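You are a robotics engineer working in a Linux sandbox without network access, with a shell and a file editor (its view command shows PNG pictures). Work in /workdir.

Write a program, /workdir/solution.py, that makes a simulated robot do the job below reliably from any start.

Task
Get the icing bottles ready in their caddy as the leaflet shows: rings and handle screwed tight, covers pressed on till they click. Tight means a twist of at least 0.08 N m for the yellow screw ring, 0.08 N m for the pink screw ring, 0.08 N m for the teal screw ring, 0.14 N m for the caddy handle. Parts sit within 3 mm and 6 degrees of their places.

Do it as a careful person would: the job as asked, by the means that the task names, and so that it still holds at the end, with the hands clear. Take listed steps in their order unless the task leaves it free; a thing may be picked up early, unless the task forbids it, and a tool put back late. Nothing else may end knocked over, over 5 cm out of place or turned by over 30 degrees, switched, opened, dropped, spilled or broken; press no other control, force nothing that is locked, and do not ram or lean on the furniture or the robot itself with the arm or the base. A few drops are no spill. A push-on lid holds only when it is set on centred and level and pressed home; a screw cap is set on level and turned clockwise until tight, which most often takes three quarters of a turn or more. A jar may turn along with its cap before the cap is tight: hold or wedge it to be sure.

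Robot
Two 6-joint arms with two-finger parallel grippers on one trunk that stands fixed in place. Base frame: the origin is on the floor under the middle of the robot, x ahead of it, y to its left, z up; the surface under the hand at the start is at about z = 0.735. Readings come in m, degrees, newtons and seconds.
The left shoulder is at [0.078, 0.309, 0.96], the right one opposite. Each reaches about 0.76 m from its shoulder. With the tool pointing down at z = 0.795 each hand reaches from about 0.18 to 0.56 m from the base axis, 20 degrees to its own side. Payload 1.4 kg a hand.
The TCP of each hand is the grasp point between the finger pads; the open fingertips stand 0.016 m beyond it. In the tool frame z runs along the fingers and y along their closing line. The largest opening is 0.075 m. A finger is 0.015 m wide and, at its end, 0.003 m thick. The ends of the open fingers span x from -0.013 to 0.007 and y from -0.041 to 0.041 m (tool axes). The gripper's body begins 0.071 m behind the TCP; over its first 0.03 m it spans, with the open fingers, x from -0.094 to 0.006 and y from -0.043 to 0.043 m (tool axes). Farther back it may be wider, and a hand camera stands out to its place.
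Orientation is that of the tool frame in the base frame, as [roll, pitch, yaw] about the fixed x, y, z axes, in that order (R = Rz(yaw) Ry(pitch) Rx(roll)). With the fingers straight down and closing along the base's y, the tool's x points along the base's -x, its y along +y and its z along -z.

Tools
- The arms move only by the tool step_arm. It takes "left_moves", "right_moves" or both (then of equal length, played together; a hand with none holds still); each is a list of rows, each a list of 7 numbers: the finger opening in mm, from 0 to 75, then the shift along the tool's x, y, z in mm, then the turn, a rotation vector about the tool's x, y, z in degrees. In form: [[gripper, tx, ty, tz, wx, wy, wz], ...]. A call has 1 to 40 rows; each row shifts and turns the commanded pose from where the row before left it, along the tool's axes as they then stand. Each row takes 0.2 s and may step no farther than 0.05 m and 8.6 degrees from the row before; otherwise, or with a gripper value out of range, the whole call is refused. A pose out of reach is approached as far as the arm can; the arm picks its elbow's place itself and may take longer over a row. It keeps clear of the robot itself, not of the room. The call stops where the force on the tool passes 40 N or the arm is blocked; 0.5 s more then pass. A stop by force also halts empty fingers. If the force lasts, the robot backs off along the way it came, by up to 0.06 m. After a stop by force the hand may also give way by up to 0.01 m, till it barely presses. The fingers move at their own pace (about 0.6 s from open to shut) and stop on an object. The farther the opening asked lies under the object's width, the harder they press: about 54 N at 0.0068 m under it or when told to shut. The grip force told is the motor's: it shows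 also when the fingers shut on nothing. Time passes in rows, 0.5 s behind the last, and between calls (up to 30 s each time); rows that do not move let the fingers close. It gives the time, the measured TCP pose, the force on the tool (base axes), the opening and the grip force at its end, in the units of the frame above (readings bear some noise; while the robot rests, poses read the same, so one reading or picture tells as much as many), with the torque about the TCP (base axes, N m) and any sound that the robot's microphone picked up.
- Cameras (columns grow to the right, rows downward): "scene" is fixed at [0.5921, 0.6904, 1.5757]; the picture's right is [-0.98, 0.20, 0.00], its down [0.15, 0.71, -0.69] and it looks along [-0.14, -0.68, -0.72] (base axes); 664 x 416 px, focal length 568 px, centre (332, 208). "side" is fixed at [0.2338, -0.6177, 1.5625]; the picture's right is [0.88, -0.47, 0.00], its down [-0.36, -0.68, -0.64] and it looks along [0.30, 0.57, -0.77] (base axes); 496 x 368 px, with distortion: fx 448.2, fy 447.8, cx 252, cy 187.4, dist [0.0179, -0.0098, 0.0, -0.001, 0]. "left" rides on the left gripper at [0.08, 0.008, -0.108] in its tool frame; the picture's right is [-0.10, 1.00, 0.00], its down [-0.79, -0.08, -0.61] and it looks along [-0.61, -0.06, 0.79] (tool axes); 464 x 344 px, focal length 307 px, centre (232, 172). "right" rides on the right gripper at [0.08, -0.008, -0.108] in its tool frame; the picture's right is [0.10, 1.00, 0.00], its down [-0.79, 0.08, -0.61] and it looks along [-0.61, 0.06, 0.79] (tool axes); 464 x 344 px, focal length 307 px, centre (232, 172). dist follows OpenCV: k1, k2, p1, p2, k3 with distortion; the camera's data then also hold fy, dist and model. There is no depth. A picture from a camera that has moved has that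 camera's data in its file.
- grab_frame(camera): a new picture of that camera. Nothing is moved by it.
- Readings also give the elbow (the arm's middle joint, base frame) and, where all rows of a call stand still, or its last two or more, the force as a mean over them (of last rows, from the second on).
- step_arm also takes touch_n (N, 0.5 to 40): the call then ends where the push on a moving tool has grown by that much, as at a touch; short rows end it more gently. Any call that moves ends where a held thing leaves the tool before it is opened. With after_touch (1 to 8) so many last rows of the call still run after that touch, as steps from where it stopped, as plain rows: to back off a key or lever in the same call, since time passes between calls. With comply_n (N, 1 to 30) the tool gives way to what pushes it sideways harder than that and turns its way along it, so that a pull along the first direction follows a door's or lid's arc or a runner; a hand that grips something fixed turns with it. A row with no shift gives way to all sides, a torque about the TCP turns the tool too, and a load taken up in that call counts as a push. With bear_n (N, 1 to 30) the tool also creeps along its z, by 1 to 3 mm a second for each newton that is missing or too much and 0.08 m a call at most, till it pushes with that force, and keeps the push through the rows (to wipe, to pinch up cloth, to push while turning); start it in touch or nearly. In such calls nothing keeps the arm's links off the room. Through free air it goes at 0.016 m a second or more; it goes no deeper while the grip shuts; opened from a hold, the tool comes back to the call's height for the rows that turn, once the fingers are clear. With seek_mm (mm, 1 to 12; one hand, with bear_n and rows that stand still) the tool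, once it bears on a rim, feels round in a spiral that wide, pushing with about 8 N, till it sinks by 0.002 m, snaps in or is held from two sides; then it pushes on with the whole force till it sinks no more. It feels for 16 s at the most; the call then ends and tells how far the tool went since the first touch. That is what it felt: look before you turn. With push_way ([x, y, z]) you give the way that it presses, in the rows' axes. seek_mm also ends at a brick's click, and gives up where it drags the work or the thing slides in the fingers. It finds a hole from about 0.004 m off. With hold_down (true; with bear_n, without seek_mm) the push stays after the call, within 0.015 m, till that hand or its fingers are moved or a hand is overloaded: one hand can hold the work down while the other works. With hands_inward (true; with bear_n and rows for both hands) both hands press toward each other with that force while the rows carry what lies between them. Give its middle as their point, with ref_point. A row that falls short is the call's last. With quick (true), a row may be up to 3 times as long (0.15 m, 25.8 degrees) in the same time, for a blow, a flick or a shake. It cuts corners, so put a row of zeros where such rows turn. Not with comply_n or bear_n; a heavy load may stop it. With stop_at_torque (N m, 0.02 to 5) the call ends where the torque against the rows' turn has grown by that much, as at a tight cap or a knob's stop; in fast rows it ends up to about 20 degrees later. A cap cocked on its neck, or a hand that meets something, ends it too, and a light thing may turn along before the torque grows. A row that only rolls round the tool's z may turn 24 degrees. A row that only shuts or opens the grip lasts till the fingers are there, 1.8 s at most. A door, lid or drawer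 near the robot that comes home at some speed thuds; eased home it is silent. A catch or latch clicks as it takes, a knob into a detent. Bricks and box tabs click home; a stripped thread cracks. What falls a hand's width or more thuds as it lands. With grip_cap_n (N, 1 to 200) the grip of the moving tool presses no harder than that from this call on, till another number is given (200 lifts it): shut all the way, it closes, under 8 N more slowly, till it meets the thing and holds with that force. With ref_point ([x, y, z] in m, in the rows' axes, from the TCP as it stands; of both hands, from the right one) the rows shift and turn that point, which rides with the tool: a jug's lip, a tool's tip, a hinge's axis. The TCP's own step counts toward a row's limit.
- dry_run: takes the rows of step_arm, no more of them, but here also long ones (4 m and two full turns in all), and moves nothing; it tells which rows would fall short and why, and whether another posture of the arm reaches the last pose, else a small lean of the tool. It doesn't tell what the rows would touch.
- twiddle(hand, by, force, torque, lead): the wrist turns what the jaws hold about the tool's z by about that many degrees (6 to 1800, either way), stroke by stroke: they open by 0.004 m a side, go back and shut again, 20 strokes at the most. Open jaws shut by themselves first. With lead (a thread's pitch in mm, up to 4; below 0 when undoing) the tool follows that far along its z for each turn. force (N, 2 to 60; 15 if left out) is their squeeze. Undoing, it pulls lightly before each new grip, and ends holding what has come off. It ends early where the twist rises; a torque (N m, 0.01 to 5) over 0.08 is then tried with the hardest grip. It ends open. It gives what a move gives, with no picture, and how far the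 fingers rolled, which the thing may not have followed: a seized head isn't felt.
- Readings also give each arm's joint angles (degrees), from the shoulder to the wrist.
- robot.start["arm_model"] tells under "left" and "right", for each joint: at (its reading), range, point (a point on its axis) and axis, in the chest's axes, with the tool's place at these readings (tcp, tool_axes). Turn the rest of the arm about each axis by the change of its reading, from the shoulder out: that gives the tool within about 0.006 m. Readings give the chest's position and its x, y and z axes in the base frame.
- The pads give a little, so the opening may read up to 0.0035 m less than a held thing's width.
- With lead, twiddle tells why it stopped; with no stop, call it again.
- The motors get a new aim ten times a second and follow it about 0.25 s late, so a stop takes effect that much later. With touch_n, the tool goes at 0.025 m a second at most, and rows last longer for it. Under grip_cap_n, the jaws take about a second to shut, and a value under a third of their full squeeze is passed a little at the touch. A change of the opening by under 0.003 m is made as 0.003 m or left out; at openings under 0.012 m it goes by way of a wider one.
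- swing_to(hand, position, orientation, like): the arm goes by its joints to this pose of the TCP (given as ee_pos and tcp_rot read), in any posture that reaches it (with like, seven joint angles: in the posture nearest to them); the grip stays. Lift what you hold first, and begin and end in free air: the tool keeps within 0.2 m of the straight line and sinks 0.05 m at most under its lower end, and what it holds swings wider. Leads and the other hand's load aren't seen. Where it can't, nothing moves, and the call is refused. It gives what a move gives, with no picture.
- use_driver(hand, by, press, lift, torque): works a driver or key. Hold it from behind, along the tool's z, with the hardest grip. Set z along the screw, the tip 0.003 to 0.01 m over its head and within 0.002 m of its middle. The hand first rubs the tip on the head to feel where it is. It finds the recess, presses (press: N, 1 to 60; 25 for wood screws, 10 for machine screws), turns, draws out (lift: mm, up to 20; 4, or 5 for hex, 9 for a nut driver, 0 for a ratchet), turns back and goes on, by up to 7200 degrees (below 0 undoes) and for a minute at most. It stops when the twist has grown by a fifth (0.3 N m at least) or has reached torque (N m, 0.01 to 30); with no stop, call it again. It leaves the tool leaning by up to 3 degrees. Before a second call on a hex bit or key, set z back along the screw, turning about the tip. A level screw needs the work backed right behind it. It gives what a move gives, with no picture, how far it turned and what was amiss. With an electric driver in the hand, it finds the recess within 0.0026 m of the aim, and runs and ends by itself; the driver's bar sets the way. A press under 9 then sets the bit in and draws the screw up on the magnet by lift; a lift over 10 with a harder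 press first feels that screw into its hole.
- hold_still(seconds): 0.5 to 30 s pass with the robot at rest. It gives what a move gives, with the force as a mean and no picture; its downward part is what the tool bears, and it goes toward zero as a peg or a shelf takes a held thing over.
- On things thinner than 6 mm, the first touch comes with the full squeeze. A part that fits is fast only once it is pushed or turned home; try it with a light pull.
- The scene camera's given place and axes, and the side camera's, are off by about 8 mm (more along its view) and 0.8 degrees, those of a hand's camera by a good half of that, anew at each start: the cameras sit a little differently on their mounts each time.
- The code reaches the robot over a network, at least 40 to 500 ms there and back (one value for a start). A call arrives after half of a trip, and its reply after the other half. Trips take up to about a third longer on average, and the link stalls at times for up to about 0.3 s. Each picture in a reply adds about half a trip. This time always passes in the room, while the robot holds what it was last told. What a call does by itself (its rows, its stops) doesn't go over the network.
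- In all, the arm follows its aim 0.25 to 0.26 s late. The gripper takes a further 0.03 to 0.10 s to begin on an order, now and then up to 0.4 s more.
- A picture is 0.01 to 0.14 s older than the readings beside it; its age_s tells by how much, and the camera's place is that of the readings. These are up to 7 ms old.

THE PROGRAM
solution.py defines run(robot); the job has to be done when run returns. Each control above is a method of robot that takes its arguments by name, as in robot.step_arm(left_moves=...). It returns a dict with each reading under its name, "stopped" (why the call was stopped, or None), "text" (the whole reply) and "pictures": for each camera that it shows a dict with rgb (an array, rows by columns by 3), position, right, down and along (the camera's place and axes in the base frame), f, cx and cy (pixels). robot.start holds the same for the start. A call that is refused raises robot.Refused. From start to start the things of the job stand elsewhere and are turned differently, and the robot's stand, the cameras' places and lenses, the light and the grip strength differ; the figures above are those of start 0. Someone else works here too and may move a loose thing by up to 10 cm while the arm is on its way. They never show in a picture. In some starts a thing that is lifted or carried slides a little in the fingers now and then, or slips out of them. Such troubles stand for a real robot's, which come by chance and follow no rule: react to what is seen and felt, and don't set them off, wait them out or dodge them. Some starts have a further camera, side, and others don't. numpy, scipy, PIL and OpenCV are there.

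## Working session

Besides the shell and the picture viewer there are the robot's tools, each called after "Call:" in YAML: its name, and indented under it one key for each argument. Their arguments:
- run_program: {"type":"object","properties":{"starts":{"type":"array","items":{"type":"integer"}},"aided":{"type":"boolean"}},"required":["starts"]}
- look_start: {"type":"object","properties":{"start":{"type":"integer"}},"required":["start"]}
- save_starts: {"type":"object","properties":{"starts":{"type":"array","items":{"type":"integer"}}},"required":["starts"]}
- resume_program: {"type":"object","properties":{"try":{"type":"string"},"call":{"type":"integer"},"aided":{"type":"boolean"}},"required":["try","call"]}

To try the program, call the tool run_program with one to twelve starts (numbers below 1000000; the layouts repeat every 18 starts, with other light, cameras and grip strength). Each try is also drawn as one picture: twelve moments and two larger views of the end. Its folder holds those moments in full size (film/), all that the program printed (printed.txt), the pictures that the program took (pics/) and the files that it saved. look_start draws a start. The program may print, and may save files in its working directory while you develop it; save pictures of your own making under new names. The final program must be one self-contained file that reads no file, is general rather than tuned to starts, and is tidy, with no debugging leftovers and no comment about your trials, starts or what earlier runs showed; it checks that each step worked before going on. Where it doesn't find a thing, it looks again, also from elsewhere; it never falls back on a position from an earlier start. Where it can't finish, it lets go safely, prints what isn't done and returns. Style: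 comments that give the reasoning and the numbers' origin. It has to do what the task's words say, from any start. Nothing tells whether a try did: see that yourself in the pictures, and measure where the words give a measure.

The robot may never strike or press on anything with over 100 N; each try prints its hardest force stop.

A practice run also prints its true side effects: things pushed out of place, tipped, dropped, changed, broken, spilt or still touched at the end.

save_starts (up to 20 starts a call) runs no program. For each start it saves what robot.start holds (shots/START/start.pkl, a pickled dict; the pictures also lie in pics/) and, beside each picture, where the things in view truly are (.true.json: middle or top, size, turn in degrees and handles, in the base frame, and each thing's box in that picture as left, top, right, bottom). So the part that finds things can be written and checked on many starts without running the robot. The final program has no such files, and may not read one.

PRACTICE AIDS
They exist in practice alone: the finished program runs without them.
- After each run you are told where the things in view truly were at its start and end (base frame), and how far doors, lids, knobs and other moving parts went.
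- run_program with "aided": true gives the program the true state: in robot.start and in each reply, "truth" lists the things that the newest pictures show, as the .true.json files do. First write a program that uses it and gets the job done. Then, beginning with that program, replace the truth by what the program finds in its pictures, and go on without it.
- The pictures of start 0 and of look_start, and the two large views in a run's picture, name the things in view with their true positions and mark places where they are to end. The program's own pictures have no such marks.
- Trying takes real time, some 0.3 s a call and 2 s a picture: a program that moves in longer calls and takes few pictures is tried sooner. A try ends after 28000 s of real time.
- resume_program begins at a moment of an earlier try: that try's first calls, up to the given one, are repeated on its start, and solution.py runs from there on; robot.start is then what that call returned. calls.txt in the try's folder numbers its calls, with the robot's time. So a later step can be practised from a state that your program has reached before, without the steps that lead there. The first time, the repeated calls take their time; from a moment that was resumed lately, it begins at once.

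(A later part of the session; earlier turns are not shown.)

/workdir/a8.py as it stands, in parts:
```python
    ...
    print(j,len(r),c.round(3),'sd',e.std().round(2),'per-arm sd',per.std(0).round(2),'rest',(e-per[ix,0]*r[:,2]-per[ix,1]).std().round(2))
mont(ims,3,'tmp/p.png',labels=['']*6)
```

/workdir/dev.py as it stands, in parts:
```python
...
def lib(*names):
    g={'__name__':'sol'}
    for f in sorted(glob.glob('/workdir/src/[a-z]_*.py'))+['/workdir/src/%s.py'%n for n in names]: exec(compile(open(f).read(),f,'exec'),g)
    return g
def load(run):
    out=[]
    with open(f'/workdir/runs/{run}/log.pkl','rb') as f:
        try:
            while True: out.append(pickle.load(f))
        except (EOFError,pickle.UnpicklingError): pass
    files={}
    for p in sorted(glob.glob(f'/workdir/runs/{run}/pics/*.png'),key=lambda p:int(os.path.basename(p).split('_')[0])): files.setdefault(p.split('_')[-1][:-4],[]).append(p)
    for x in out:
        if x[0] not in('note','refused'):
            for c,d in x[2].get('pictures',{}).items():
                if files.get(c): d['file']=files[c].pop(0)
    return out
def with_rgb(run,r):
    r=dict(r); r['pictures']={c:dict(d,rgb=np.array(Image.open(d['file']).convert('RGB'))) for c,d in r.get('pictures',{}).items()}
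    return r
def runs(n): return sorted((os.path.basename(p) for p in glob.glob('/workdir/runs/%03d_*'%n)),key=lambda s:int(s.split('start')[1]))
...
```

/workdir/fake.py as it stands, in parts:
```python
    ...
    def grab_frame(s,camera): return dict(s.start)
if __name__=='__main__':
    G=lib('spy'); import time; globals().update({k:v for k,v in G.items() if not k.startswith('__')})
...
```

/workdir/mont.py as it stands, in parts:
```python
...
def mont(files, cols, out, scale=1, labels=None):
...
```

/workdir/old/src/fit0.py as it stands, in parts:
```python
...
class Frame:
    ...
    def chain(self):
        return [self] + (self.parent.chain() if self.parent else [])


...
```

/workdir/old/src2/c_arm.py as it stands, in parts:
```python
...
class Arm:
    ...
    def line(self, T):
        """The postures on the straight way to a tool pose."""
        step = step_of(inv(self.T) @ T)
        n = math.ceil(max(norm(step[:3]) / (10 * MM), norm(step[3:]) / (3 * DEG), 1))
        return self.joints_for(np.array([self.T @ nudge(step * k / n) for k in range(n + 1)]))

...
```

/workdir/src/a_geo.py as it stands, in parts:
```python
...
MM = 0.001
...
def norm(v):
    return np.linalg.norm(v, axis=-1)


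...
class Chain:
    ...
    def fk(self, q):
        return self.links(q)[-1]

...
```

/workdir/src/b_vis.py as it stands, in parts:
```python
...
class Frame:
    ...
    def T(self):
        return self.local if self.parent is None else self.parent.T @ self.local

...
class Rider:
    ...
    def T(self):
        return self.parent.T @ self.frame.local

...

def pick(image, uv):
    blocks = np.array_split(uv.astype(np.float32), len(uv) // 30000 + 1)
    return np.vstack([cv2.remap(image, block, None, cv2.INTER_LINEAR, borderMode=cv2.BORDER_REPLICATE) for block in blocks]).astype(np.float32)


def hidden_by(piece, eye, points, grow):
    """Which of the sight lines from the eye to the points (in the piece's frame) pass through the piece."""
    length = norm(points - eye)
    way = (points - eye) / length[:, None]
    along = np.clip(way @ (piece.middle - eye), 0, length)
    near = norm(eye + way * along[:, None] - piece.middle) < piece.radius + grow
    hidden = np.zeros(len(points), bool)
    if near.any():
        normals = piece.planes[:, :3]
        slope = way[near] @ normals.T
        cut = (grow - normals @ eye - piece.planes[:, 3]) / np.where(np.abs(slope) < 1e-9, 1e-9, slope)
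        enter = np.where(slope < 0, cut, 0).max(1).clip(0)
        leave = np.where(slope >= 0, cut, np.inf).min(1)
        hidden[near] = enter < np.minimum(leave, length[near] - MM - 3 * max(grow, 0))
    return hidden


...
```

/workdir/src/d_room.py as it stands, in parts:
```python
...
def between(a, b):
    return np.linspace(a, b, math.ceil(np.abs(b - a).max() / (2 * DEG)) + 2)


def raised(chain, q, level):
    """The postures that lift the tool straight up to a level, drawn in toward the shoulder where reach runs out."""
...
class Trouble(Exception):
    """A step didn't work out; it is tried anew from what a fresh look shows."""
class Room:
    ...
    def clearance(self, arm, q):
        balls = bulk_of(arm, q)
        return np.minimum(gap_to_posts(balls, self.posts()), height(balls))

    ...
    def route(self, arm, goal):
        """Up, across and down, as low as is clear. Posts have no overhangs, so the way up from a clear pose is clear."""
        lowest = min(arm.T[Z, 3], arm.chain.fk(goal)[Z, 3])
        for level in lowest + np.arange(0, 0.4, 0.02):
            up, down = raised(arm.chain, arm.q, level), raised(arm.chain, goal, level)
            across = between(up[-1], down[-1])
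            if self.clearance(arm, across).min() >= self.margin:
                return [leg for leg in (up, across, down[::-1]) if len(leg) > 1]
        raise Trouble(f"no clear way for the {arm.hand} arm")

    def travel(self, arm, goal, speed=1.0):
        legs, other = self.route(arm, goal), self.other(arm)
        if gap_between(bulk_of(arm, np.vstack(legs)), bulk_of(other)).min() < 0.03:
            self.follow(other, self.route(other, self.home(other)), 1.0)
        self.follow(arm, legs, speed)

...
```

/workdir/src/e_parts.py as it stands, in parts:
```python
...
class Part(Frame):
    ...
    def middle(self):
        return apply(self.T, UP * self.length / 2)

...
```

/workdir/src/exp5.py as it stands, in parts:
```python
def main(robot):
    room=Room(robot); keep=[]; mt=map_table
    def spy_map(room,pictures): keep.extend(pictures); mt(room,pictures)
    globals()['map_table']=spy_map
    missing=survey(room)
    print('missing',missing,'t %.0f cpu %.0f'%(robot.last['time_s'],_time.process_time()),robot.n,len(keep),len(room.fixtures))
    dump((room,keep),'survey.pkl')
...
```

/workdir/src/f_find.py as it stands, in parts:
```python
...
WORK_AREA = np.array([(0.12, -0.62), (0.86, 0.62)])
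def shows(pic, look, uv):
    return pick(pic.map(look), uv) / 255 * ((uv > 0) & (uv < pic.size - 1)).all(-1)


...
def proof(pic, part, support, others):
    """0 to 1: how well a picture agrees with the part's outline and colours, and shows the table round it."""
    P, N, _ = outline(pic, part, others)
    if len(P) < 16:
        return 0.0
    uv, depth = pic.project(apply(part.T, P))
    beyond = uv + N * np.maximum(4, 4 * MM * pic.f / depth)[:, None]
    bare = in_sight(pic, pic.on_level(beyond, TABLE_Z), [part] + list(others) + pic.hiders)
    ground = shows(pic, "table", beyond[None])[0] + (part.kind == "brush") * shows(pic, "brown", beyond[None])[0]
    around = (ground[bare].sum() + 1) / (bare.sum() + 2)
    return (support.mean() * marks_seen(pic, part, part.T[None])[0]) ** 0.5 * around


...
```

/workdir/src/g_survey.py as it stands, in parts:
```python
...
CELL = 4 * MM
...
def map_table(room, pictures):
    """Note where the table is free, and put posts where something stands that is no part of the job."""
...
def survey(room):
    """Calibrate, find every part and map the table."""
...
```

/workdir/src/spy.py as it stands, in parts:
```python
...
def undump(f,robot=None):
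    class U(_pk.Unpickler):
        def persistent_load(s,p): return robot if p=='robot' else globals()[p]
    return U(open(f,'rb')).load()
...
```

Call:
run_program:
  starts: [0,1,2,3,4,7,8,10,13]
  aided: true

```text
start 0: the program ran to its end; ended at 185 s after 109 calls; force stops 0; side effects: none; picture: runs/011_start0/film.png
truly, at the start (base frame, m): bottle caddy middle [0.49, 0.035, 0.756], turned -90.0 degrees; yellow icing bottle middle [0.538, 0.289, 0.786], turned -37.0 degrees; piping nozzle middle [0.662, -0.21, 0.752], turned 56.0 degrees; pink icing bottle middle [0.642, 0.082, 0.786], turned 37.0 degrees; piping nozzle middle [0.633, 0.207, 0.752], turned 69.0 degrees; teal icing bottle middle [0.454, 0.198, 0.786], turned 18.0 degrees; piping nozzle middle [0.712, -0.297, 0.752], turned 48.0 degrees; nozzle brush middle [0.391, 0.295, 0.796], turned -90.0 degrees; yellow screw ring middle [0.597, -0.165, 0.743], turned -16.0 degrees; nozzle cover middle [0.351, -0.11, 0.746], turned 19.0 degrees; pink screw ring middle [0.394, -0.316, 0.743], turned -30.0 degrees; nozzle cover middle [0.421, -0.244, 0.746], turned 32.0 degrees; teal screw ring middle [0.433, -0.163, 0.743], turned -159.0 degrees; nozzle cover middle [0.485, -0.286, 0.746], turned 154.0 degrees; caddy handle middle [0.307, 0.151, 0.746], turned -128.0 degrees; white guide ring middle [0.385, -0.42, 0.743], turned -90.0 degrees
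truly, at the end (base frame, m): bottle caddy middle [0.49, 0.035, 0.756], turned -90.0 degrees; yellow icing bottle middle [0.538, 0.289, 0.786], turned -37.0 degrees; piping nozzle middle [0.662, -0.21, 0.752], turned 56.0 degrees; pink icing bottle middle [0.642, 0.082, 0.786], turned 37.0 degrees; piping nozzle middle [0.633, 0.207, 0.752], turned 69.0 degrees; teal icing bottle middle [0.454, 0.198, 0.786], turned 18.0 degrees; piping nozzle middle [0.712, -0.297, 0.752], turned 48.0 degrees; nozzle brush middle [0.391, 0.295, 0.796], turned -90.0 degrees; yellow screw ring middle [0.597, -0.165, 0.743], turned -16.0 degrees; nozzle cover middle [0.351, -0.11, 0.746], turned 19.0 degrees; pink screw ring middle [0.394, -0.316, 0.743], turned -30.0 degrees; nozzle cover middle [0.421, -0.244, 0.746], turned 32.0 degrees; teal screw ring middle [0.433, -0.163, 0.743], turned -159.0 degrees; nozzle cover middle [0.485, -0.286, 0.746], turned 154.0 degrees; caddy handle middle [0.307, 0.151, 0.746], turned -128.0 degrees; icing bottle leaflet middle [0.809, -0.016, 0.868], turned -90.0 degrees
Traceback (most recent call last):
  File "solution.py", line 1333, in run
    try: main(Spy(robot))
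         ~~~~^^^^^^^^^^^^
  File "solution.py", line 1329, in main
    missing=survey(room)
  File "solution.py", line 1279, in survey
    map_table(room, pictures)
    ~~~~~~~~~^^^^^^^^^^^^^^^^
  File "solution.py", line 1327, in spy_map
    def spy_map(room,pictures): keep.extend(pictures); mt(room,pictures)
                                                       ~~^^^^^^^^^^^^^^^
  File "solution.py", line 1236, in map_table
    bare = np.maximum(bare, shows(pic, "table", uv[None])[0] * (depth > 0.1) * (depth < 0.7))
                            ~~~~~^^^^^^^^^^^^^^^^^^^^^^^^
  File "solution.py", line 1010, in shows
    return pick(pic.map(look), uv) / 255 * ((uv > 0) & (uv < pic.size - 1)).all(-1)
           ~~~~^^^^^^^^^^^^^^^^^^^
  File "solution.py", line 362, in pick
    return np.vstack([cv2.remap(image, block, None, cv2.INTER_LINEAR, borderMode=cv2.BORDER_REPLICATE) for block in blocks]).astype(np.float32)
                      ~~~~~~~~~^^^^^^^^^^^^^^^^^^^^^^^^^^^^^^^^^^^^^^^^^^^^^^^^^^^^^^^^^^^^^^^^^^^^^^^
cv2.error: OpenCV(4.12.0) /io/opencv/modules/imgproc/src/imgwarp.cpp:1713: error: (-215:Assertion failed) dst.cols < SHRT_MAX && dst.rows < SHRT_MAX && src.cols < SHRT_MAX && src.rows < SHRT_MAX in function 'remap'

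start 1: the program ran to its end; ended at 176 s after 106 calls; force stops 0; side effects: none; picture: runs/011_start1/film.png
truly, at the start (base frame, m): bottle caddy middle [0.44, 0.035, 0.756], turned -90.0 degrees; yellow icing bottle middle [0.593, 0.101, 0.786], turned -18.0 degrees; piping nozzle middle [0.471, -0.196, 0.752], turned -153.0 degrees; pink icing bottle middle [0.424, -0.13, 0.786], turned -127.0 degrees; piping nozzle middle [0.239, -0.212, 0.752], turned -127.0 degrees; teal icing bottle middle [0.574, -0.069, 0.786], turned -88.0 degrees; piping nozzle middle [0.304, -0.107, 0.752], turned -91.0 degrees; nozzle brush middle [0.341, 0.295, 0.796], turned -90.0 degrees; yellow screw ring middle [0.296, 0.056, 0.743], turned 115.0 degrees; nozzle cover middle [0.471, -0.245, 0.746], turned -129.0 degrees; pink screw ring middle [0.35, -0.202, 0.743], turned -102.0 degrees; nozzle cover middle [0.263, -0.062, 0.746], turned 38.0 degrees; teal screw ring middle [0.395, -0.275, 0.743], turned -119.0 degrees; nozzle cover middle [0.54, -0.231, 0.746], turned 147.0 degrees; caddy handle middle [0.412, 0.2, 0.747], turned -8.0 degrees; white guide ring middle [0.335, -0.42, 0.743], turned -90.0 degrees
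truly, at the end (base frame, m): bottle caddy middle [0.44, 0.035, 0.756], turned -90.0 degrees; yellow icing bottle middle [0.593, 0.101, 0.786], turned -18.0 degrees; piping nozzle middle [0.471, -0.196, 0.752], turned -153.0 degrees; pink icing bottle middle [0.424, -0.13, 0.786], turned -127.0 degrees; piping nozzle middle [0.239, -0.212, 0.752], turned -127.0 degrees; teal icing bottle middle [0.574, -0.069, 0.786], turned -88.0 degrees; piping nozzle middle [0.304, -0.107, 0.752], turned -91.0 degrees; nozzle brush middle [0.341, 0.295, 0.796], turned -90.0 degrees; yellow screw ring middle [0.296, 0.056, 0.743], turned 115.0 degrees; nozzle cover middle [0.471, -0.245, 0.746], turned -129.0 degrees; pink screw ring middle [0.35, -0.202, 0.743], turned -102.0 degrees; nozzle cover middle [0.263, -0.062, 0.746], turned 38.0 degrees; teal screw ring middle [0.395, -0.275, 0.743], turned -119.0 degrees; nozzle cover middle [0.54, -0.231, 0.746], turned 147.0 degrees; caddy handle middle [0.412, 0.2, 0.747], turned -8.0 degrees; icing bottle leaflet middle [0.77, 0.104, 0.868], turned -86.0 degrees
Traceback (most recent call last):
  File "solution.py", line 1333, in run
    try: main(Spy(robot))
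         ~~~~^^^^^^^^^^^^
  File "solution.py", line 1329, in main
    missing=survey(room)
  File "solution.py", line 1279, in survey
    map_table(room, pictures)
    ~~~~~~~~~^^^^^^^^^^^^^^^^
  File "solution.py", line 1327, in spy_map
    def spy_map(room,pictures): keep.extend(pictures); mt(room,pictures)
                                                       ~~^^^^^^^^^^^^^^^
  File "solution.py", line 1236, in map_table
    bare = np.maximum(bare, shows(pic, "table", uv[None])[0] * (depth > 0.1) * (depth < 0.7))
                            ~~~~~^^^^^^^^^^^^^^^^^^^^^^^^
  File "solution.py", line 1010, in shows
    return pick(pic.map(look), uv) / 255 * ((uv > 0) & (uv < pic.size - 1)).all(-1)
           ~~~~^^^^^^^^^^^^^^^^^^^
  File "solution.py", line 362, in pick
    return np.vstack([cv2.remap(image, block, None, cv2.INTER_LINEAR, borderMode=cv2.BORDER_REPLICATE) for block in blocks]).astype(np.float32)
                      ~~~~~~~~~^^^^^^^^^^^^^^^^^^^^^^^^^^^^^^^^^^^^^^^^^^^^^^^^^^^^^^^^^^^^^^^^^^^^^^^
cv2.error: OpenCV(4.12.0) /io/opencv/modules/imgproc/src/imgwarp.cpp:1713: error: (-215:Assertion failed) dst.cols < SHRT_MAX && dst.rows < SHRT_MAX && src.cols < SHRT_MAX && src.rows < SHRT_MAX in function 'remap'

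start 2: the program ran to its end; ended at 207 s after 111 calls; force stops 0; side effects: none; picture: runs/011_start2/film.png
truly, at the start (base frame, m): bottle caddy middle [0.54, 0.035, 0.756], turned -90.0 degrees; yellow icing bottle middle [0.469, 0.181, 0.786], turned -53.0 degrees; piping nozzle middle [0.339, 0.022, 0.752], turned 3.0 degrees; pink icing bottle middle [0.357, 0.186, 0.786], turned -158.0 degrees; piping nozzle middle [0.381, -0.01, 0.752], turned -84.0 degrees; teal icing bottle middle [0.62, 0.192, 0.786], turned 104.0 degrees; piping nozzle middle [0.388, 0.05, 0.752], turned 57.0 degrees; nozzle brush middle [0.441, 0.295, 0.796], turned -90.0 degrees; yellow screw ring middle [0.608, -0.296, 0.743], turned 62.0 degrees; nozzle cover middle [0.343, -0.121, 0.746], turned 36.0 degrees; pink screw ring middle [0.379, -0.242, 0.743], turned 173.0 degrees; nozzle cover middle [0.491, -0.232, 0.746], turned -112.0 degrees; teal screw ring middle [0.732, -0.206, 0.743], turned 177.0 degrees; nozzle cover middle [0.725, 0.049, 0.746], turned -112.0 degrees; caddy handle middle [0.625, 0.324, 0.746], turned 41.0 degrees; white guide ring middle [0.435, -0.42, 0.743], turned -90.0 degrees
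truly, at the end (base frame, m): bottle caddy middle [0.54, 0.035, 0.756], turned -90.0 degrees; yellow icing bottle middle [0.469, 0.181, 0.786], turned -53.0 degrees; piping nozzle middle [0.339, 0.022, 0.752], turned 3.0 degrees; pink icing bottle middle [0.357, 0.186, 0.786], turned -158.0 degrees; piping nozzle middle [0.381, -0.01, 0.752], turned -84.0 degrees; teal icing bottle middle [0.62, 0.192, 0.786], turned 104.0 degrees; piping nozzle middle [0.388, 0.05, 0.752], turned 57.0 degrees; nozzle brush middle [0.441, 0.295, 0.796], turned -90.0 degrees; yellow screw ring middle [0.608, -0.296, 0.743], turned 62.0 degrees; nozzle cover middle [0.343, -0.121, 0.746], turned 36.0 degrees; pink screw ring middle [0.379, -0.242, 0.743], turned 173.0 degrees; nozzle cover middle [0.491, -0.232, 0.746], turned -112.0 degrees; teal screw ring middle [0.732, -0.206, 0.743], turned 177.0 degrees; nozzle cover middle [0.725, 0.049, 0.746], turned -112.0 degrees; caddy handle middle [0.625, 0.324, 0.746], turned 41.0 degrees; icing bottle leaflet middle [0.871, 0.045, 0.868], turned -94.0 degrees
Traceback (most recent call last):
  File "solution.py", line 1333, in run
    try: main(Spy(robot))
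         ~~~~^^^^^^^^^^^^
  File "solution.py", line 1329, in main
    missing=survey(room)
  File "solution.py", line 1279, in survey
    map_table(room, pictures)
    ~~~~~~~~~^^^^^^^^^^^^^^^^
  File "solution.py", line 1327, in spy_map
    def spy_map(room,pictures): keep.extend(pictures); mt(room,pictures)
                                                       ~~^^^^^^^^^^^^^^^
  File "solution.py", line 1236, in map_table
    bare = np.maximum(bare, shows(pic, "table", uv[None])[0] * (depth > 0.1) * (depth < 0.7))
                            ~~~~~^^^^^^^^^^^^^^^^^^^^^^^^
  File "solution.py", line 1010, in shows
    return pick(pic.map(look), uv) / 255 * ((uv > 0) & (uv < pic.size - 1)).all(-1)
           ~~~~^^^^^^^^^^^^^^^^^^^
  File "solution.py", line 362, in pick
    return np.vstack([cv2.remap(image, block, None, cv2.INTER_LINEAR, borderMode=cv2.BORDER_REPLICATE) for block in blocks]).astype(np.float32)
                      ~~~~~~~~~^^^^^^^^^^^^^^^^^^^^^^^^^^^^^^^^^^^^^^^^^^^^^^^^^^^^^^^^^^^^^^^^^^^^^^^
cv2.error: OpenCV(4.12.0) /io/opencv/modules/imgproc/src/imgwarp.cpp:1713: error: (-215:Assertion failed) dst.cols < SHRT_MAX && dst.rows < SHRT_MAX && src.cols < SHRT_MAX && src.rows < SHRT_MAX in function 'remap'

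start 3: the program ran to its end; ended at 223 s after 111 calls; force stops 0; side effects: none; picture: runs/011_start3/film.png
truly, at the start (base frame, m): bottle caddy middle [0.427, 0.005, 0.756], turned -85.0 degrees; yellow icing bottle middle [0.338, 0.195, 0.786], turned -12.0 degrees; piping nozzle middle [0.494, 0.18, 0.752], turned 108.0 degrees; pink icing bottle middle [0.271, 0.083, 0.786], turned 63.0 degrees; piping nozzle middle [0.519, -0.311, 0.752], turned 51.0 degrees; teal icing bottle middle [0.418, 0.198, 0.786], turned 119.0 degrees; piping nozzle middle [0.564, 0.107, 0.752], turned -172.0 degrees; nozzle brush middle [0.341, 0.295, 0.796], turned -90.0 degrees; yellow screw ring middle [0.496, -0.147, 0.743], turned 180.0 degrees; nozzle cover middle [0.608, -0.079, 0.746], turned -95.0 degrees; pink screw ring middle [0.307, -0.264, 0.743], turned -118.0 degrees; nozzle cover middle [0.413, -0.181, 0.746], turned 24.0 degrees; teal screw ring middle [0.283, -0.072, 0.743], turned -73.0 degrees; nozzle cover middle [0.361, -0.177, 0.746], turned -4.0 degrees; caddy handle middle [0.604, 0.203, 0.747], turned 119.0 degrees; white guide ring middle [0.335, -0.42, 0.743], turned -90.0 degrees
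truly, at the end (base frame, m): bottle caddy middle [0.427, 0.005, 0.756], turned -85.0 degrees; yellow icing bottle middle [0.338, 0.195, 0.786], turned -12.0 degrees; piping nozzle middle [0.494, 0.18, 0.752], turned 108.0 degrees; pink icing bottle middle [0.271, 0.083, 0.786], turned 63.0 degrees; piping nozzle middle [0.519, -0.311, 0.752], turned 51.0 degrees; teal icing bottle middle [0.418, 0.198, 0.786], turned 119.0 degrees; piping nozzle middle [0.564, 0.107, 0.752], turned -172.0 degrees; nozzle brush middle [0.341, 0.295, 0.796], turned -90.0 degrees; yellow screw ring middle [0.496, -0.147, 0.743], turned 180.0 degrees; nozzle cover middle [0.608, -0.079, 0.746], turned -95.0 degrees; pink screw ring middle [0.307, -0.264, 0.743], turned -118.0 degrees; nozzle cover middle [0.413, -0.181, 0.746], turned 24.0 degrees; teal screw ring middle [0.283, -0.072, 0.743], turned -73.0 degrees; nozzle cover middle [0.361, -0.177, 0.746], turned -4.0 degrees; caddy handle middle [0.604, 0.203, 0.747], turned 119.0 degrees; icing bottle leaflet middle [0.762, 0.043, 0.868], turned -92.0 degrees
Traceback (most recent call last):
  File "solution.py", line 1333, in run
    try: main(Spy(robot))
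         ~~~~^^^^^^^^^^^^
  File "solution.py", line 1329, in main
    missing=survey(room)
  File "solution.py", line 1279, in survey
    map_table(room, pictures)
    ~~~~~~~~~^^^^^^^^^^^^^^^^
  File "solution.py", line 1327, in spy_map
    def spy_map(room,pictures): keep.extend(pictures); mt(room,pictures)
                                                       ~~^^^^^^^^^^^^^^^
  File "solution.py", line 1236, in map_table
    bare = np.maximum(bare, shows(pic, "table", uv[None])[0] * (depth > 0.1) * (depth < 0.7))
                            ~~~~~^^^^^^^^^^^^^^^^^^^^^^^^
  File "solution.py", line 1010, in shows
    return pick(pic.map(look), uv) / 255 * ((uv > 0) & (uv < pic.size - 1)).all(-1)
           ~~~~^^^^^^^^^^^^^^^^^^^
  File "solution.py", line 362, in pick
    return np.vstack([cv2.remap(image, block, None, cv2.INTER_LINEAR, borderMode=cv2.BORDER_REPLICATE) for block in blocks]).astype(np.float32)
                      ~~~~~~~~~^^^^^^^^^^^^^^^^^^^^^^^^^^^^^^^^^^^^^^^^^^^^^^^^^^^^^^^^^^^^^^^^^^^^^^^
cv2.error: OpenCV(4.12.0) /io/opencv/modules/imgproc/src/imgwarp.cpp:1713: error: (-215:Assertion failed) dst.cols < SHRT_MAX && dst.rows < SHRT_MAX && src.cols < SHRT_MAX && src.rows < SHRT_MAX in function 'remap'

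start 4: the program ran to its end; ended at 154 s after 104 calls; force stops 0; side effects: none; picture: runs/011_start4/film.png
truly, at the start (base frame, m): bottle caddy middle [0.595, -0.001, 0.756], turned -92.0 degrees; yellow icing bottle middle [0.401, 0.09, 0.786], turned -66.0 degrees; piping nozzle middle [0.603, -0.281, 0.752], turned -31.0 degrees; pink icing bottle middle [0.445, -0.101, 0.786], turned -140.0 degrees; piping nozzle middle [0.425, -0.328, 0.752], turned 168.0 degrees; teal icing bottle middle [0.749, -0.152, 0.786], turned -137.0 degrees; piping nozzle middle [0.412, -0.016, 0.752], turned -32.0 degrees; nozzle brush middle [0.491, 0.245, 0.796], turned -90.0 degrees; yellow screw ring middle [0.629, -0.214, 0.743], turned -88.0 degrees; nozzle cover middle [0.524, -0.364, 0.746], turned 9.0 degrees; pink screw ring middle [0.491, -0.243, 0.743], turned -85.0 degrees; nozzle cover middle [0.668, -0.13, 0.746], turned 179.0 degrees; teal screw ring middle [0.458, -0.385, 0.743], turned -147.0 degrees; nozzle cover middle [0.579, -0.351, 0.746], turned -4.0 degrees; caddy handle middle [0.597, 0.164, 0.747], turned 15.0 degrees; white guide ring middle [0.485, -0.47, 0.743], turned -90.0 degrees
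truly, at the end (base frame, m): bottle caddy middle [0.595, -0.001, 0.756], turned -92.0 degrees; yellow icing bottle middle [0.401, 0.09, 0.786], turned -66.0 degrees; piping nozzle middle [0.603, -0.281, 0.752], turned -31.0 degrees; pink icing bottle middle [0.445, -0.101, 0.786], turned -140.0 degrees; piping nozzle middle [0.425, -0.328, 0.752], turned 168.0 degrees; teal icing bottle middle [0.749, -0.152, 0.786], turned -137.0 degrees; piping nozzle middle [0.412, -0.016, 0.752], turned -32.0 degrees; nozzle brush middle [0.491, 0.245, 0.796], turned -90.0 degrees; yellow screw ring middle [0.629, -0.214, 0.743], turned -88.0 degrees; nozzle cover middle [0.524, -0.364, 0.746], turned 9.0 degrees; pink screw ring middle [0.491, -0.243, 0.743], turned -85.0 degrees; nozzle cover middle [0.668, -0.13, 0.746], turned 179.0 degrees; teal screw ring middle [0.458, -0.385, 0.743], turned -147.0 degrees; nozzle cover middle [0.579, -0.351, 0.746], turned -4.0 degrees; caddy handle middle [0.597, 0.164, 0.747], turned 15.0 degrees; white guide ring middle [0.485, -0.47, 0.743], turned -90.0 degrees
Traceback (most recent call last):
  File "solution.py", line 1333, in run
    try: main(Spy(robot))
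         ~~~~^^^^^^^^^^^^
  File "solution.py", line 1329, in main
    missing=survey(room)
  File "solution.py", line 1279, in survey
    map_table(room, pictures)
    ~~~~~~~~~^^^^^^^^^^^^^^^^
  File "solution.py", line 1327, in spy_map
    def spy_map(room,pictures): keep.extend(pictures); mt(room,pictures)
                                                       ~~^^^^^^^^^^^^^^^
  File "solution.py", line 1236, in map_table
    bare = np.maximum(bare, shows(pic, "table", uv[None])[0] * (depth > 0.1) * (depth < 0.7))
                            ~~~~~^^^^^^^^^^^^^^^^^^^^^^^^
  File "solution.py", line 1010, in shows
    return pick(pic.map(look), uv) / 255 * ((uv > 0) & (uv < pic.size - 1)).all(-1)
           ~~~~^^^^^^^^^^^^^^^^^^^
  File "solution.py", line 362, in pick
    return np.vstack([cv2.remap(image, block, None, cv2.INTER_LINEAR, borderMode=cv2.BORDER_REPLICATE) for block in blocks]).astype(np.float32)
                      ~~~~~~~~~^^^^^^^^^^^^^^^^^^^^^^^^^^^^^^^^^^^^^^^^^^^^^^^^^^^^^^^^^^^^^^^^^^^^^^^
cv2.error: OpenCV(4.12.0) /io/opencv/modules/imgproc/src/imgwarp.cpp:1713: error: (-215:Assertion failed) dst.cols < SHRT_MAX && dst.rows < SHRT_MAX && src.cols < SHRT_MAX && src.rows < SHRT_MAX in function 'remap'

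start 7: the program ran to its end; ended at 193 s after 105 calls; force stops 0; side effects: none; picture: runs/011_start7/film.png
truly, at the start (base frame, m): bottle caddy middle [0.44, -0.065, 0.756], turned -90.0 degrees; yellow icing bottle middle [0.566, 0.187, 0.786], turned 122.0 degrees; piping nozzle middle [0.629, -0.317, 0.752], turned 24.0 degrees; pink icing bottle middle [0.249, 0.113, 0.786], turned 38.0 degrees; piping nozzle middle [0.249, -0.358, 0.752], turned 115.0 degrees; teal icing bottle middle [0.448, 0.12, 0.786], turned 10.0 degrees; piping nozzle middle [0.48, -0.207, 0.752], turned -119.0 degrees; nozzle brush middle [0.341, 0.195, 0.796], turned -90.0 degrees; yellow screw ring middle [0.606, -0.041, 0.743], turned 67.0 degrees; nozzle cover middle [0.623, -0.14, 0.746], turned -5.0 degrees; pink screw ring middle [0.283, -0.157, 0.743], turned -71.0 degrees; nozzle cover middle [0.525, -0.271, 0.746], turned 85.0 degrees; teal screw ring middle [0.403, -0.301, 0.743], turned -116.0 degrees; nozzle cover middle [0.289, -0.235, 0.746], turned -154.0 degrees; caddy handle middle [0.35, 0.113, 0.747], turned -47.0 degrees; white guide ring middle [0.335, -0.52, 0.743], turned -90.0 degrees
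truly, at the end (base frame, m): bottle caddy middle [0.44, -0.065, 0.756], turned -90.0 degrees; yellow icing bottle middle [0.566, 0.187, 0.786], turned 122.0 degrees; piping nozzle middle [0.629, -0.317, 0.752], turned 24.0 degrees; pink icing bottle middle [0.249, 0.113, 0.786], turned 38.0 degrees; piping nozzle middle [0.249, -0.358, 0.752], turned 115.0 degrees; teal icing bottle middle [0.448, 0.12, 0.786], turned 10.0 degrees; piping nozzle middle [0.48, -0.207, 0.752], turned -119.0 degrees; nozzle brush middle [0.341, 0.195, 0.796], turned -90.0 degrees; yellow screw ring middle [0.606, -0.041, 0.743], turned 67.0 degrees; nozzle cover middle [0.623, -0.14, 0.746], turned -5.0 degrees; pink screw ring middle [0.283, -0.157, 0.743], turned -71.0 degrees; nozzle cover middle [0.525, -0.271, 0.746], turned 85.0 degrees; teal screw ring middle [0.403, -0.301, 0.743], turned -116.0 degrees; nozzle cover middle [0.289, -0.235, 0.746], turned -154.0 degrees; caddy handle middle [0.35, 0.113, 0.747], turned -47.0 degrees; white guide ring middle [0.335, -0.52, 0.743], turned -90.0 degrees
Traceback (most recent call last):
  File "solution.py", line 1333, in run
    try: main(Spy(robot))
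         ~~~~^^^^^^^^^^^^
  File "solution.py", line 1329, in main
    missing=survey(room)
  File "solution.py", line 1268, in survey
    caddy, views = calibrate(room, pictures)
                   ~~~~~~~~~^^^^^^^^^^^^^^^^
  File "solution.py", line 1200, in calibrate
    views = [pic for arm in room.arms for pic in look_round(room, arm, target)]
                                                 ~~~~~~~~~~^^^^^^^^^^^^^^^^^^^
  File "solution.py", line 1171, in look_round
    room.travel(arm, posture)
    ~~~~~~~~~~~^^^^^^^^^^^^^^
  File "solution.py", line 867, in travel
    legs, other = self.route(arm, goal), self.other(arm)
                  ~~~~~~~~~~^^^^^^^^^^^
  File "solution.py", line 864, in route
    raise Trouble(f"no clear way for the {arm.hand} arm")
<run_path>.Trouble: no clear way for the right arm

start 8: the program ran to its end; ended at 201 s after 110 calls; force stops 0; side effects: none; picture: runs/011_start8/film.png
truly, at the start (base frame, m): bottle caddy middle [0.52, 0.086, 0.756], turned -91.0 degrees; yellow icing bottle middle [0.536, 0.276, 0.786], turned -72.0 degrees; piping nozzle middle [0.412, 0.253, 0.752], turned -171.0 degrees; pink icing bottle middle [0.326, 0.216, 0.786], turned 110.0 degrees; piping nozzle middle [0.387, -0.124, 0.752], turned 176.0 degrees; teal icing bottle middle [0.661, 0.338, 0.786], turned 47.0 degrees; piping nozzle middle [0.318, -0.296, 0.752], turned 8.0 degrees; nozzle brush middle [0.391, 0.345, 0.796], turned -90.0 degrees; yellow screw ring middle [0.604, -0.122, 0.743], turned -177.0 degrees; nozzle cover middle [0.406, -0.194, 0.746], turned -141.0 degrees; pink screw ring middle [0.655, 0.167, 0.743], turned -148.0 degrees; nozzle cover middle [0.426, -0.073, 0.746], turned 173.0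 degrees; teal screw ring middle [0.371, -0.069, 0.743], turned -70.0 degrees; nozzle cover middle [0.573, -0.184, 0.746], turned -65.0 degrees; caddy handle middle [0.342, 0.104, 0.747], turned 32.0 degrees; white guide ring middle [0.385, -0.37, 0.743], turned -90.0 degrees
truly, at the end (base frame, m): bottle caddy middle [0.52, 0.086, 0.756], turned -91.0 degrees; yellow icing bottle middle [0.536, 0.276, 0.786], turned -72.0 degrees; piping nozzle middle [0.412, 0.253, 0.752], turned -171.0 degrees; pink icing bottle middle [0.326, 0.216, 0.786], turned 110.0 degrees; piping nozzle middle [0.387, -0.124, 0.752], turned 176.0 degrees; teal icing bottle middle [0.661, 0.338, 0.786], turned 47.0 degrees; piping nozzle middle [0.318, -0.296, 0.752], turned 8.0 degrees; nozzle brush middle [0.391, 0.345, 0.796], turned -90.0 degrees; yellow screw ring middle [0.604, -0.122, 0.743], turned -177.0 degrees; nozzle cover middle [0.406, -0.194, 0.746], turned -141.0 degrees; pink screw ring middle [0.655, 0.167, 0.743], turned -148.0 degrees; nozzle cover middle [0.426, -0.073, 0.746], turned 173.0 degrees; teal screw ring middle [0.371, -0.069, 0.743], turned -70.0 degrees; nozzle cover middle [0.573, -0.184, 0.746], turned -65.0 degrees; caddy handle middle [0.342, 0.104, 0.747], turned 32.0 degrees; white guide ring middle [0.385, -0.37, 0.743], turned -90.0 degrees
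Traceback (most recent call last):
  File "solution.py", line 1333, in run
    try: main(Spy(robot))
         ~~~~^^^^^^^^^^^^
  File "solution.py", line 1329, in main
    missing=survey(room)
  File "solution.py", line 1279, in survey
    map_table(room, pictures)
    ~~~~~~~~~^^^^^^^^^^^^^^^^
  File "solution.py", line 1327, in spy_map
    def spy_map(room,pictures): keep.extend(pictures); mt(room,pictures)
                                                       ~~^^^^^^^^^^^^^^^
  File "solution.py", line 1236, in map_table
    bare = np.maximum(bare, shows(pic, "table", uv[None])[0] * (depth > 0.1) * (depth < 0.7))
                            ~~~~~^^^^^^^^^^^^^^^^^^^^^^^^
  File "solution.py", line 1010, in shows
    return pick(pic.map(look), uv) / 255 * ((uv > 0) & (uv < pic.size - 1)).all(-1)
           ~~~~^^^^^^^^^^^^^^^^^^^
  File "solution.py", line 362, in pick
    return np.vstack([cv2.remap(image, block, None, cv2.INTER_LINEAR, borderMode=cv2.BORDER_REPLICATE) for block in blocks]).astype(np.float32)
                      ~~~~~~~~~^^^^^^^^^^^^^^^^^^^^^^^^^^^^^^^^^^^^^^^^^^^^^^^^^^^^^^^^^^^^^^^^^^^^^^^
cv2.error: OpenCV(4.12.0) /io/opencv/modules/imgproc/src/imgwarp.cpp:1713: error: (-215:Assertion failed) dst.cols < SHRT_MAX && dst.rows < SHRT_MAX && src.cols < SHRT_MAX && src.rows < SHRT_MAX in function 'remap'

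start 10: the program ran to its end; ended at 182 s after 108 calls; force stops 0; side effects: none; picture: runs/011_start10/film.png
truly, at the start (base frame, m): bottle caddy middle [0.51, 0.048, 0.756], turned -88.0 degrees; yellow icing bottle middle [0.622, 0.25, 0.786], turned -45.0 degrees; piping nozzle middle [0.554, 0.204, 0.752], turned 67.0 degrees; pink icing bottle middle [0.414, 0.227, 0.786], turned -96.0 degrees; piping nozzle middle [0.436, -0.232, 0.752], turned 71.0 degrees; teal icing bottle middle [0.298, 0.228, 0.786], turned 175.0 degrees; piping nozzle middle [0.495, -0.197, 0.752], turned 117.0 degrees; nozzle brush middle [0.391, 0.295, 0.796], turned -90.0 degrees; yellow screw ring middle [0.588, -0.171, 0.743], turned 158.0 degrees; nozzle cover middle [0.439, -0.153, 0.746], turned -60.0 degrees; pink screw ring middle [0.646, -0.023, 0.743], turned 114.0 degrees; nozzle cover middle [0.535, -0.086, 0.746], turned 4.0 degrees; teal screw ring middle [0.319, 0.144, 0.743], turned 45.0 degrees; nozzle cover middle [0.558, -0.325, 0.746], turned 18.0 degrees; caddy handle middle [0.329, 0.023, 0.747], turned 80.0 degrees; white guide ring middle [0.385, -0.42, 0.743], turned -90.0 degrees
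truly, at the end (base frame, m): bottle caddy middle [0.51, 0.048, 0.756], turned -88.0 degrees; yellow icing bottle middle [0.622, 0.25, 0.786], turned -45.0 degrees; piping nozzle middle [0.554, 0.204, 0.752], turned 67.0 degrees; pink icing bottle middle [0.414, 0.227, 0.786], turned -96.0 degrees; piping nozzle middle [0.436, -0.232, 0.752], turned 71.0 degrees; teal icing bottle middle [0.298, 0.228, 0.786], turned 175.0 degrees; piping nozzle middle [0.495, -0.197, 0.752], turned 117.0 degrees; nozzle brush middle [0.391, 0.295, 0.796], turned -90.0 degrees; yellow screw ring middle [0.588, -0.171, 0.743], turned 158.0 degrees; nozzle cover middle [0.439, -0.153, 0.746], turned -60.0 degrees; pink screw ring middle [0.646, -0.023, 0.743], turned 114.0 degrees; nozzle cover middle [0.535, -0.086, 0.746], turned 4.0 degrees; teal screw ring middle [0.319, 0.144, 0.743], turned 45.0 degrees; nozzle cover middle [0.558, -0.325, 0.746], turned 18.0 degrees; caddy handle middle [0.329, 0.023, 0.747], turned 80.0 degrees; icing bottle leaflet middle [0.798, -0.033, 0.868], turned -90.0 degrees
Traceback (most recent call last):
  File "solution.py", line 1333, in run
    try: main(Spy(robot))
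         ~~~~^^^^^^^^^^^^
  File "solution.py", line 1329, in main
    missing=survey(room)
  File "solution.py", line 1279, in survey
    map_table(room, pictures)
    ~~~~~~~~~^^^^^^^^^^^^^^^^
  File "solution.py", line 1327, in spy_map
    def spy_map(room,pictures): keep.extend(pictures); mt(room,pictures)
                                                       ~~^^^^^^^^^^^^^^^
  File "solution.py", line 1236, in map_table
    bare = np.maximum(bare, shows(pic, "table", uv[None])[0] * (depth > 0.1) * (depth < 0.7))
                            ~~~~~^^^^^^^^^^^^^^^^^^^^^^^^
  File "solution.py", line 1010, in shows
    return pick(pic.map(look), uv) / 255 * ((uv > 0) & (uv < pic.size - 1)).all(-1)
           ~~~~^^^^^^^^^^^^^^^^^^^
  File "solution.py", line 362, in pick
    return np.vstack([cv2.remap(image, block, None, cv2.INTER_LINEAR, borderMode=cv2.BORDER_REPLICATE) for block in blocks]).astype(np.float32)
                      ~~~~~~~~~^^^^^^^^^^^^^^^^^^^^^^^^^^^^^^^^^^^^^^^^^^^^^^^^^^^^^^^^^^^^^^^^^^^^^^^
cv2.error: OpenCV(4.12.0) /io/opencv/modules/imgproc/src/imgwarp.cpp:1713: error: (-215:Assertion failed) dst.cols < SHRT_MAX && dst.rows < SHRT_MAX && src.cols < SHRT_MAX && src.rows < SHRT_MAX in function 'remap'

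start 13: the program ran to its end; ended at 165 s after 107 calls; force stops 0; side effects: none; picture: runs/011_start13/film.png
truly, at the start (base frame, m): bottle caddy middle [0.493, 0.149, 0.756], turned -85.0 degrees; yellow icing bottle middle [0.356, 0.292, 0.786], turned 11.0 degrees; piping nozzle middle [0.328, 0.094, 0.752], turned 116.0 degrees; pink icing bottle middle [0.319, 0.193, 0.786], turned 111.0 degrees; piping nozzle middle [0.359, -0.011, 0.752], turned 169.0 degrees; teal icing bottle middle [0.322, 0.45, 0.786], turned -26.0 degrees; piping nozzle middle [0.636, 0.193, 0.752], turned 47.0 degrees; nozzle brush middle [0.391, 0.395, 0.796], turned -90.0 degrees; yellow screw ring middle [0.51, -0.247, 0.743], turned 89.0 degrees; nozzle cover middle [0.46, -0.051, 0.746], turned -99.0 degrees; pink screw ring middle [0.527, -0.15, 0.743], turned -3.0 degrees; nozzle cover middle [0.46, -0.102, 0.746], turned 147.0 degrees; teal screw ring middle [0.606, -0.115, 0.743], turned 8.0 degrees; nozzle cover middle [0.365, -0.175, 0.746], turned -14.0 degrees; caddy handle middle [0.65, 0.314, 0.747], turned 7.0 degrees; white guide ring middle [0.385, -0.32, 0.743], turned -90.0 degrees
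truly, at the end (base frame, m): bottle caddy middle [0.493, 0.149, 0.756], turned -85.0 degrees; yellow icing bottle middle [0.356, 0.292, 0.786], turned 11.0 degrees; piping nozzle middle [0.328, 0.094, 0.752], turned 116.0 degrees; pink icing bottle middle [0.319, 0.193, 0.786], turned 111.0 degrees; piping nozzle middle [0.359, -0.011, 0.752], turned 169.0 degrees; teal icing bottle middle [0.322, 0.45, 0.786], turned -26.0 degrees; piping nozzle middle [0.636, 0.193, 0.752], turned 47.0 degrees; nozzle brush middle [0.391, 0.395, 0.796], turned -90.0 degrees; yellow screw ring middle [0.51, -0.247, 0.743], turned 89.0 degrees; nozzle cover middle [0.46, -0.051, 0.746], turned -99.0 degrees; pink screw ring middle [0.527, -0.15, 0.743], turned -3.0 degrees; nozzle cover middle [0.46, -0.102, 0.746], turned 147.0 degrees; teal screw ring middle [0.606, -0.115, 0.743], turned 8.0 degrees; nozzle cover middle [0.365, -0.175, 0.746], turned -14.0 degrees; caddy handle middle [0.65, 0.314, 0.747], turned 7.0 degrees; icing bottle leaflet middle [0.788, 0.032, 0.868], turned -84.0 degrees
Traceback (most recent call last):
  File "solution.py", line 1333, in run
    try: main(Spy(robot))
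         ~~~~^^^^^^^^^^^^
  File "solution.py", line 1329, in main
    missing=survey(room)
  File "solution.py", line 1279, in survey
    map_table(room, pictures)
    ~~~~~~~~~^^^^^^^^^^^^^^^^
  File "solution.py", line 1327, in spy_map
    def spy_map(room,pictures): keep.extend(pictures); mt(room,pictures)
                                                       ~~^^^^^^^^^^^^^^^
  File "solution.py", line 1236, in map_table
    bare = np.maximum(bare, shows(pic, "table", uv[None])[0] * (depth > 0.1) * (depth < 0.7))
                            ~~~~~^^^^^^^^^^^^^^^^^^^^^^^^
  File "solution.py", line 1010, in shows
    return pick(pic.map(look), uv) / 255 * ((uv > 0) & (uv < pic.size - 1)).all(-1)
           ~~~~^^^^^^^^^^^^^^^^^^^
  File "solution.py", line 362, in pick
    return np.vstack([cv2.remap(image, block, None, cv2.INTER_LINEAR, borderMode=cv2.BORDER_REPLICATE) for block in blocks]).astype(np.float32)
                      ~~~~~~~~~^^^^^^^^^^^^^^^^^^^^^^^^^^^^^^^^^^^^^^^^^^^^^^^^^^^^^^^^^^^^^^^^^^^^^^^
cv2.error: OpenCV(4.12.0) /io/opencv/modules/imgproc/src/imgwarp.cpp:1713: error: (-215:Assertion failed) dst.cols < SHRT_MAX && dst.rows < SHRT_MAX && src.cols < SHRT_MAX && src.rows < SHRT_MAX in function 'remap'
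```

```bash
cd /workdir && python3 - <<'EOF'
import re
s=open('src/b_vis.py').read()
a=s.index('def pick(image, uv):'); b=s.index('def hidden_by')
s=s[:a]+'''def pick(image, uv):
    """The image's values at any array of places. OpenCV takes them in rows of limited length."""
    flat = uv.reshape(-1, 2).astype(np.float32)
    rows = np.pad(flat, ((0, -len(flat) % 256 or 256), (0, 0))).reshape(-1, 256, 2)
    values = cv2.remap(image, rows, None, cv2.INTER_LINEAR, borderMode=cv2.BORDER_REPLICATE)
    return values.reshape((-1,) + image.shape[2:])[:len(flat)].reshape(uv.shape[:-1] + image.shape[2:]).astype(np.float32)


'''+s[b:]
open('src/b_vis.py','w').write(s)
for f in('src/f_find.py','src/g_survey.py'):
    s=open(f).read(); s=re.sub(r'(\w+)\[None\]\)\[0\]( [+*] \(|\n    around)',lambda m:m.group(0),s)
    s=s.replace('shows(pic, "table", beyond[None])[0]','shows(pic, "table", beyond)').replace('shows(pic, "brown", beyond[None])[0]','shows(pic, "brown", beyond)').replace('shows(pic, "table", uv[None])[0]','shows(pic, "table", uv)')
    open(f,'w').write(s)
s=open('src/d_room.py').read()
a=s.index('        lowest = min(arm.T'); b=s.index('    def travel')
s=s[:a]+'''        routes = []
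        for level in min(arm.T[Z, 3], arm.chain.fk(goal)[Z, 3]) + np.arange(0, 0.4, 0.02):
            up, down = raised(arm.chain, arm.q, level), raised(arm.chain, goal, level)
            across = between(up[-1], down[-1])
            routes.append((self.clearance(arm, across).min(), [leg for leg in (up, across, down[::-1]) if len(leg) > 1]))
            if routes[-1][0] >= self.margin:
                break
        widest = max(gap for gap, _ in routes)
        if widest < 0.3 * self.margin:
            raise Trouble(f"no clear way for the {arm.hand} arm")
        return next(legs for gap, legs in routes if gap >= min(self.margin, widest - 2 * MM))

'''+s[b:]
open('src/d_room.py','w').write(s)
EOF
cat >> fake.py <<'EOF'
EOF
cat > replay.py <<'EOF'
from fake import *
class Replay:
    """answers with a run's logged replies; strict=False lets the arguments differ"""
    class Refused(Exception): pass
    class End(BaseException): pass
    def __init__(s,run,skip=0):
        s.run=run; s.L=[x for x in load(run) if x[0]!='note']; s.start=s.last=with_rgb(run,s.L[0][2]); s.i=skip; s.truth=s.start.get('truth'); s.off=None
    @property
    def n(s): return s.i
    def note(s,*a): pass
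    def __getattr__(s,name):
        if name.startswith('_'): raise AttributeError(name)
        def call(**k):
            s.i+=1
            if s.i>=len(s.L): raise s.End('log ends')
            n,a,r=s.L[s.i]
            if n=='refused': raise s.Refused(r[1])
            if n!=name or set(a)!=set(k): raise s.End(f'call {s.i}: {name} {list(k)} but logged {n} {list(a)}')
            if 'time_s' in r: s.last=r
            if name=='grab_frame' and r.get('truth'): s.truth=r['truth']
            return with_rgb(s.run,r)
        return call
EOF
cat > r1.py <<'EOF'
from replay import *
import time
G=lib('spy','exp5'); globals().update({k:v for k,v in G.items() if not k.startswith('__') and k not in('load','runs')})
for run in runs(11)[int(sys.argv[1])::2]:
    os.chdir('/workdir/runs/'+run); G['map_table']=map_table; print(run,end=' ')
    try: main(Replay(run))
    except BaseException as e: print(repr(e))
EOF
(python3 r1.py 0 > tmp/a.txt 2>&1 & python3 r1.py 1 > tmp/b.txt 2>&1; wait); cat tmp/a.txt tmp/b.txt | cut -c1-200
```

```text
011_start0 missing [] t 184 cpu 38 109 32 60
011_start2 missing [] t 207 cpu 73 111 32 44
011_start4 missing [] t 154 cpu 108 104 32 60
011_start8 missing [] t 200 cpu 142 110 32 60
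011_start13 missing [] t 165 cpu 172 107 32 60
011_start1 missing [] t 176 cpu 35 106 32 50
011_start3 missing [] t 223 cpu 68 111 32 51
011_start7 End('log ends')
011_start10 missing [] t 182 cpu 105 108 32 50
```

```bash
cd /workdir && cat > r2.py <<'EOF'
from replay import *
G=lib('spy'); globals().update({k:v for k,v in G.items() if not k.startswith('__') and k not in('load','runs')})
NAMES={'bottle caddy':'caddy','piping nozzle':'nozzle','nozzle cover':'cover','caddy handle':'handle','nozzle brush':'brush'}
def tname(t): return NAMES.get(t['name'],t['name'].replace(' icing','').replace(' screw',''))
def topview(room,s=2):
    im=cv2.resize(np.dstack([(room.free_table>0)*120+np.minimum(room.free_table*1500,100)]*3).astype('uint8'),None,fx=s,fy=s,interpolation=cv2.INTER_NEAREST)
    px=lambda x,y:(int((y-WORK_AREA[0,1])/CELL*s),int((x-WORK_AREA[0,0])/CELL*s))
    for posts,c in((room.fixtures,(255,0,0)),([p for q in room.parts for p in q.posts],(0,0,255))):
        for p in posts: cv2.line(im,px(*p[:2]),px(*p[2:4]),c,max(1,int(2*p[4]/CELL*s)))
    return np.ascontiguousarray(im[::-1,::-1])
if __name__=='__main__':
  ims=[]
  for run in runs(11):
    if not os.path.exists(f'runs/{run}/survey.pkl'): continue
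    room,pics=undump(f'runs/{run}/survey.pkl'); tr=load(run)[0][2]['truth']
    print(run[9:],' '.join('%s%.1f'%(p.kind[0],min([norm(p.middle[:2]-t['centre'][:2])/MM for t in tr if tname(t)==p.name] or [-1])) for p in room.parts))
    map_table(room,pics); ims.append(topview(room))
  mont(ims[:6],2,'tmp/p.png')
EOF
python3 r2.py
```

```text
0 c1.0 b1.1 b0.8 b0.2 b1.6 h0.9 r1.5 r1.4 r1.5 c1.7 c1.7 c1.0 n1.8 n1.5 n1.0
1 c1.1 b1.0 b1.5 b1.6 b0.5 h1.7 r0.9 r0.3 r1.3 c1.0 c1.3 c0.9 n1.3 n0.7 n1.1
2 c0.8 b0.9 b0.3 b0.5 b0.9 h2.4 r0.4 r1.2 r1.6 c1.2 c1.0 c1.7 n0.5 n0.0 n0.9
3 c1.6 b1.1 b1.5 b0.8 b0.8 h1.1 r1.9 r2.2 r0.8 c1.7 c1.5 c1.8 n1.6 n2.1 n0.8
4 c1.5 b0.3 b0.9 b0.9 b0.2 h2.3 r1.5 r1.3 r1.3 c0.5 c1.2 c0.4 n0.8 n0.3 n1.5
8 c0.5 b0.4 b0.8 b1.4 b1.1 h1.2 r0.5 r0.8 r0.8 c0.9 c1.0 c1.1 n0.9 n1.1 n1.0
10 c1.2 b1.2 b1.3 b1.6 b1.9 h1.6 r1.7 r1.9 r1.7 c1.1 c0.5 c0.5 n1.3 n1.4 n1.6
13 c0.5 b0.8 b1.2 b1.1 b0.8 h3.1 r0.6 r0.8 r0.2 c1.0 c0.8 c0.2 n0.9 n0.4 n1.3
```

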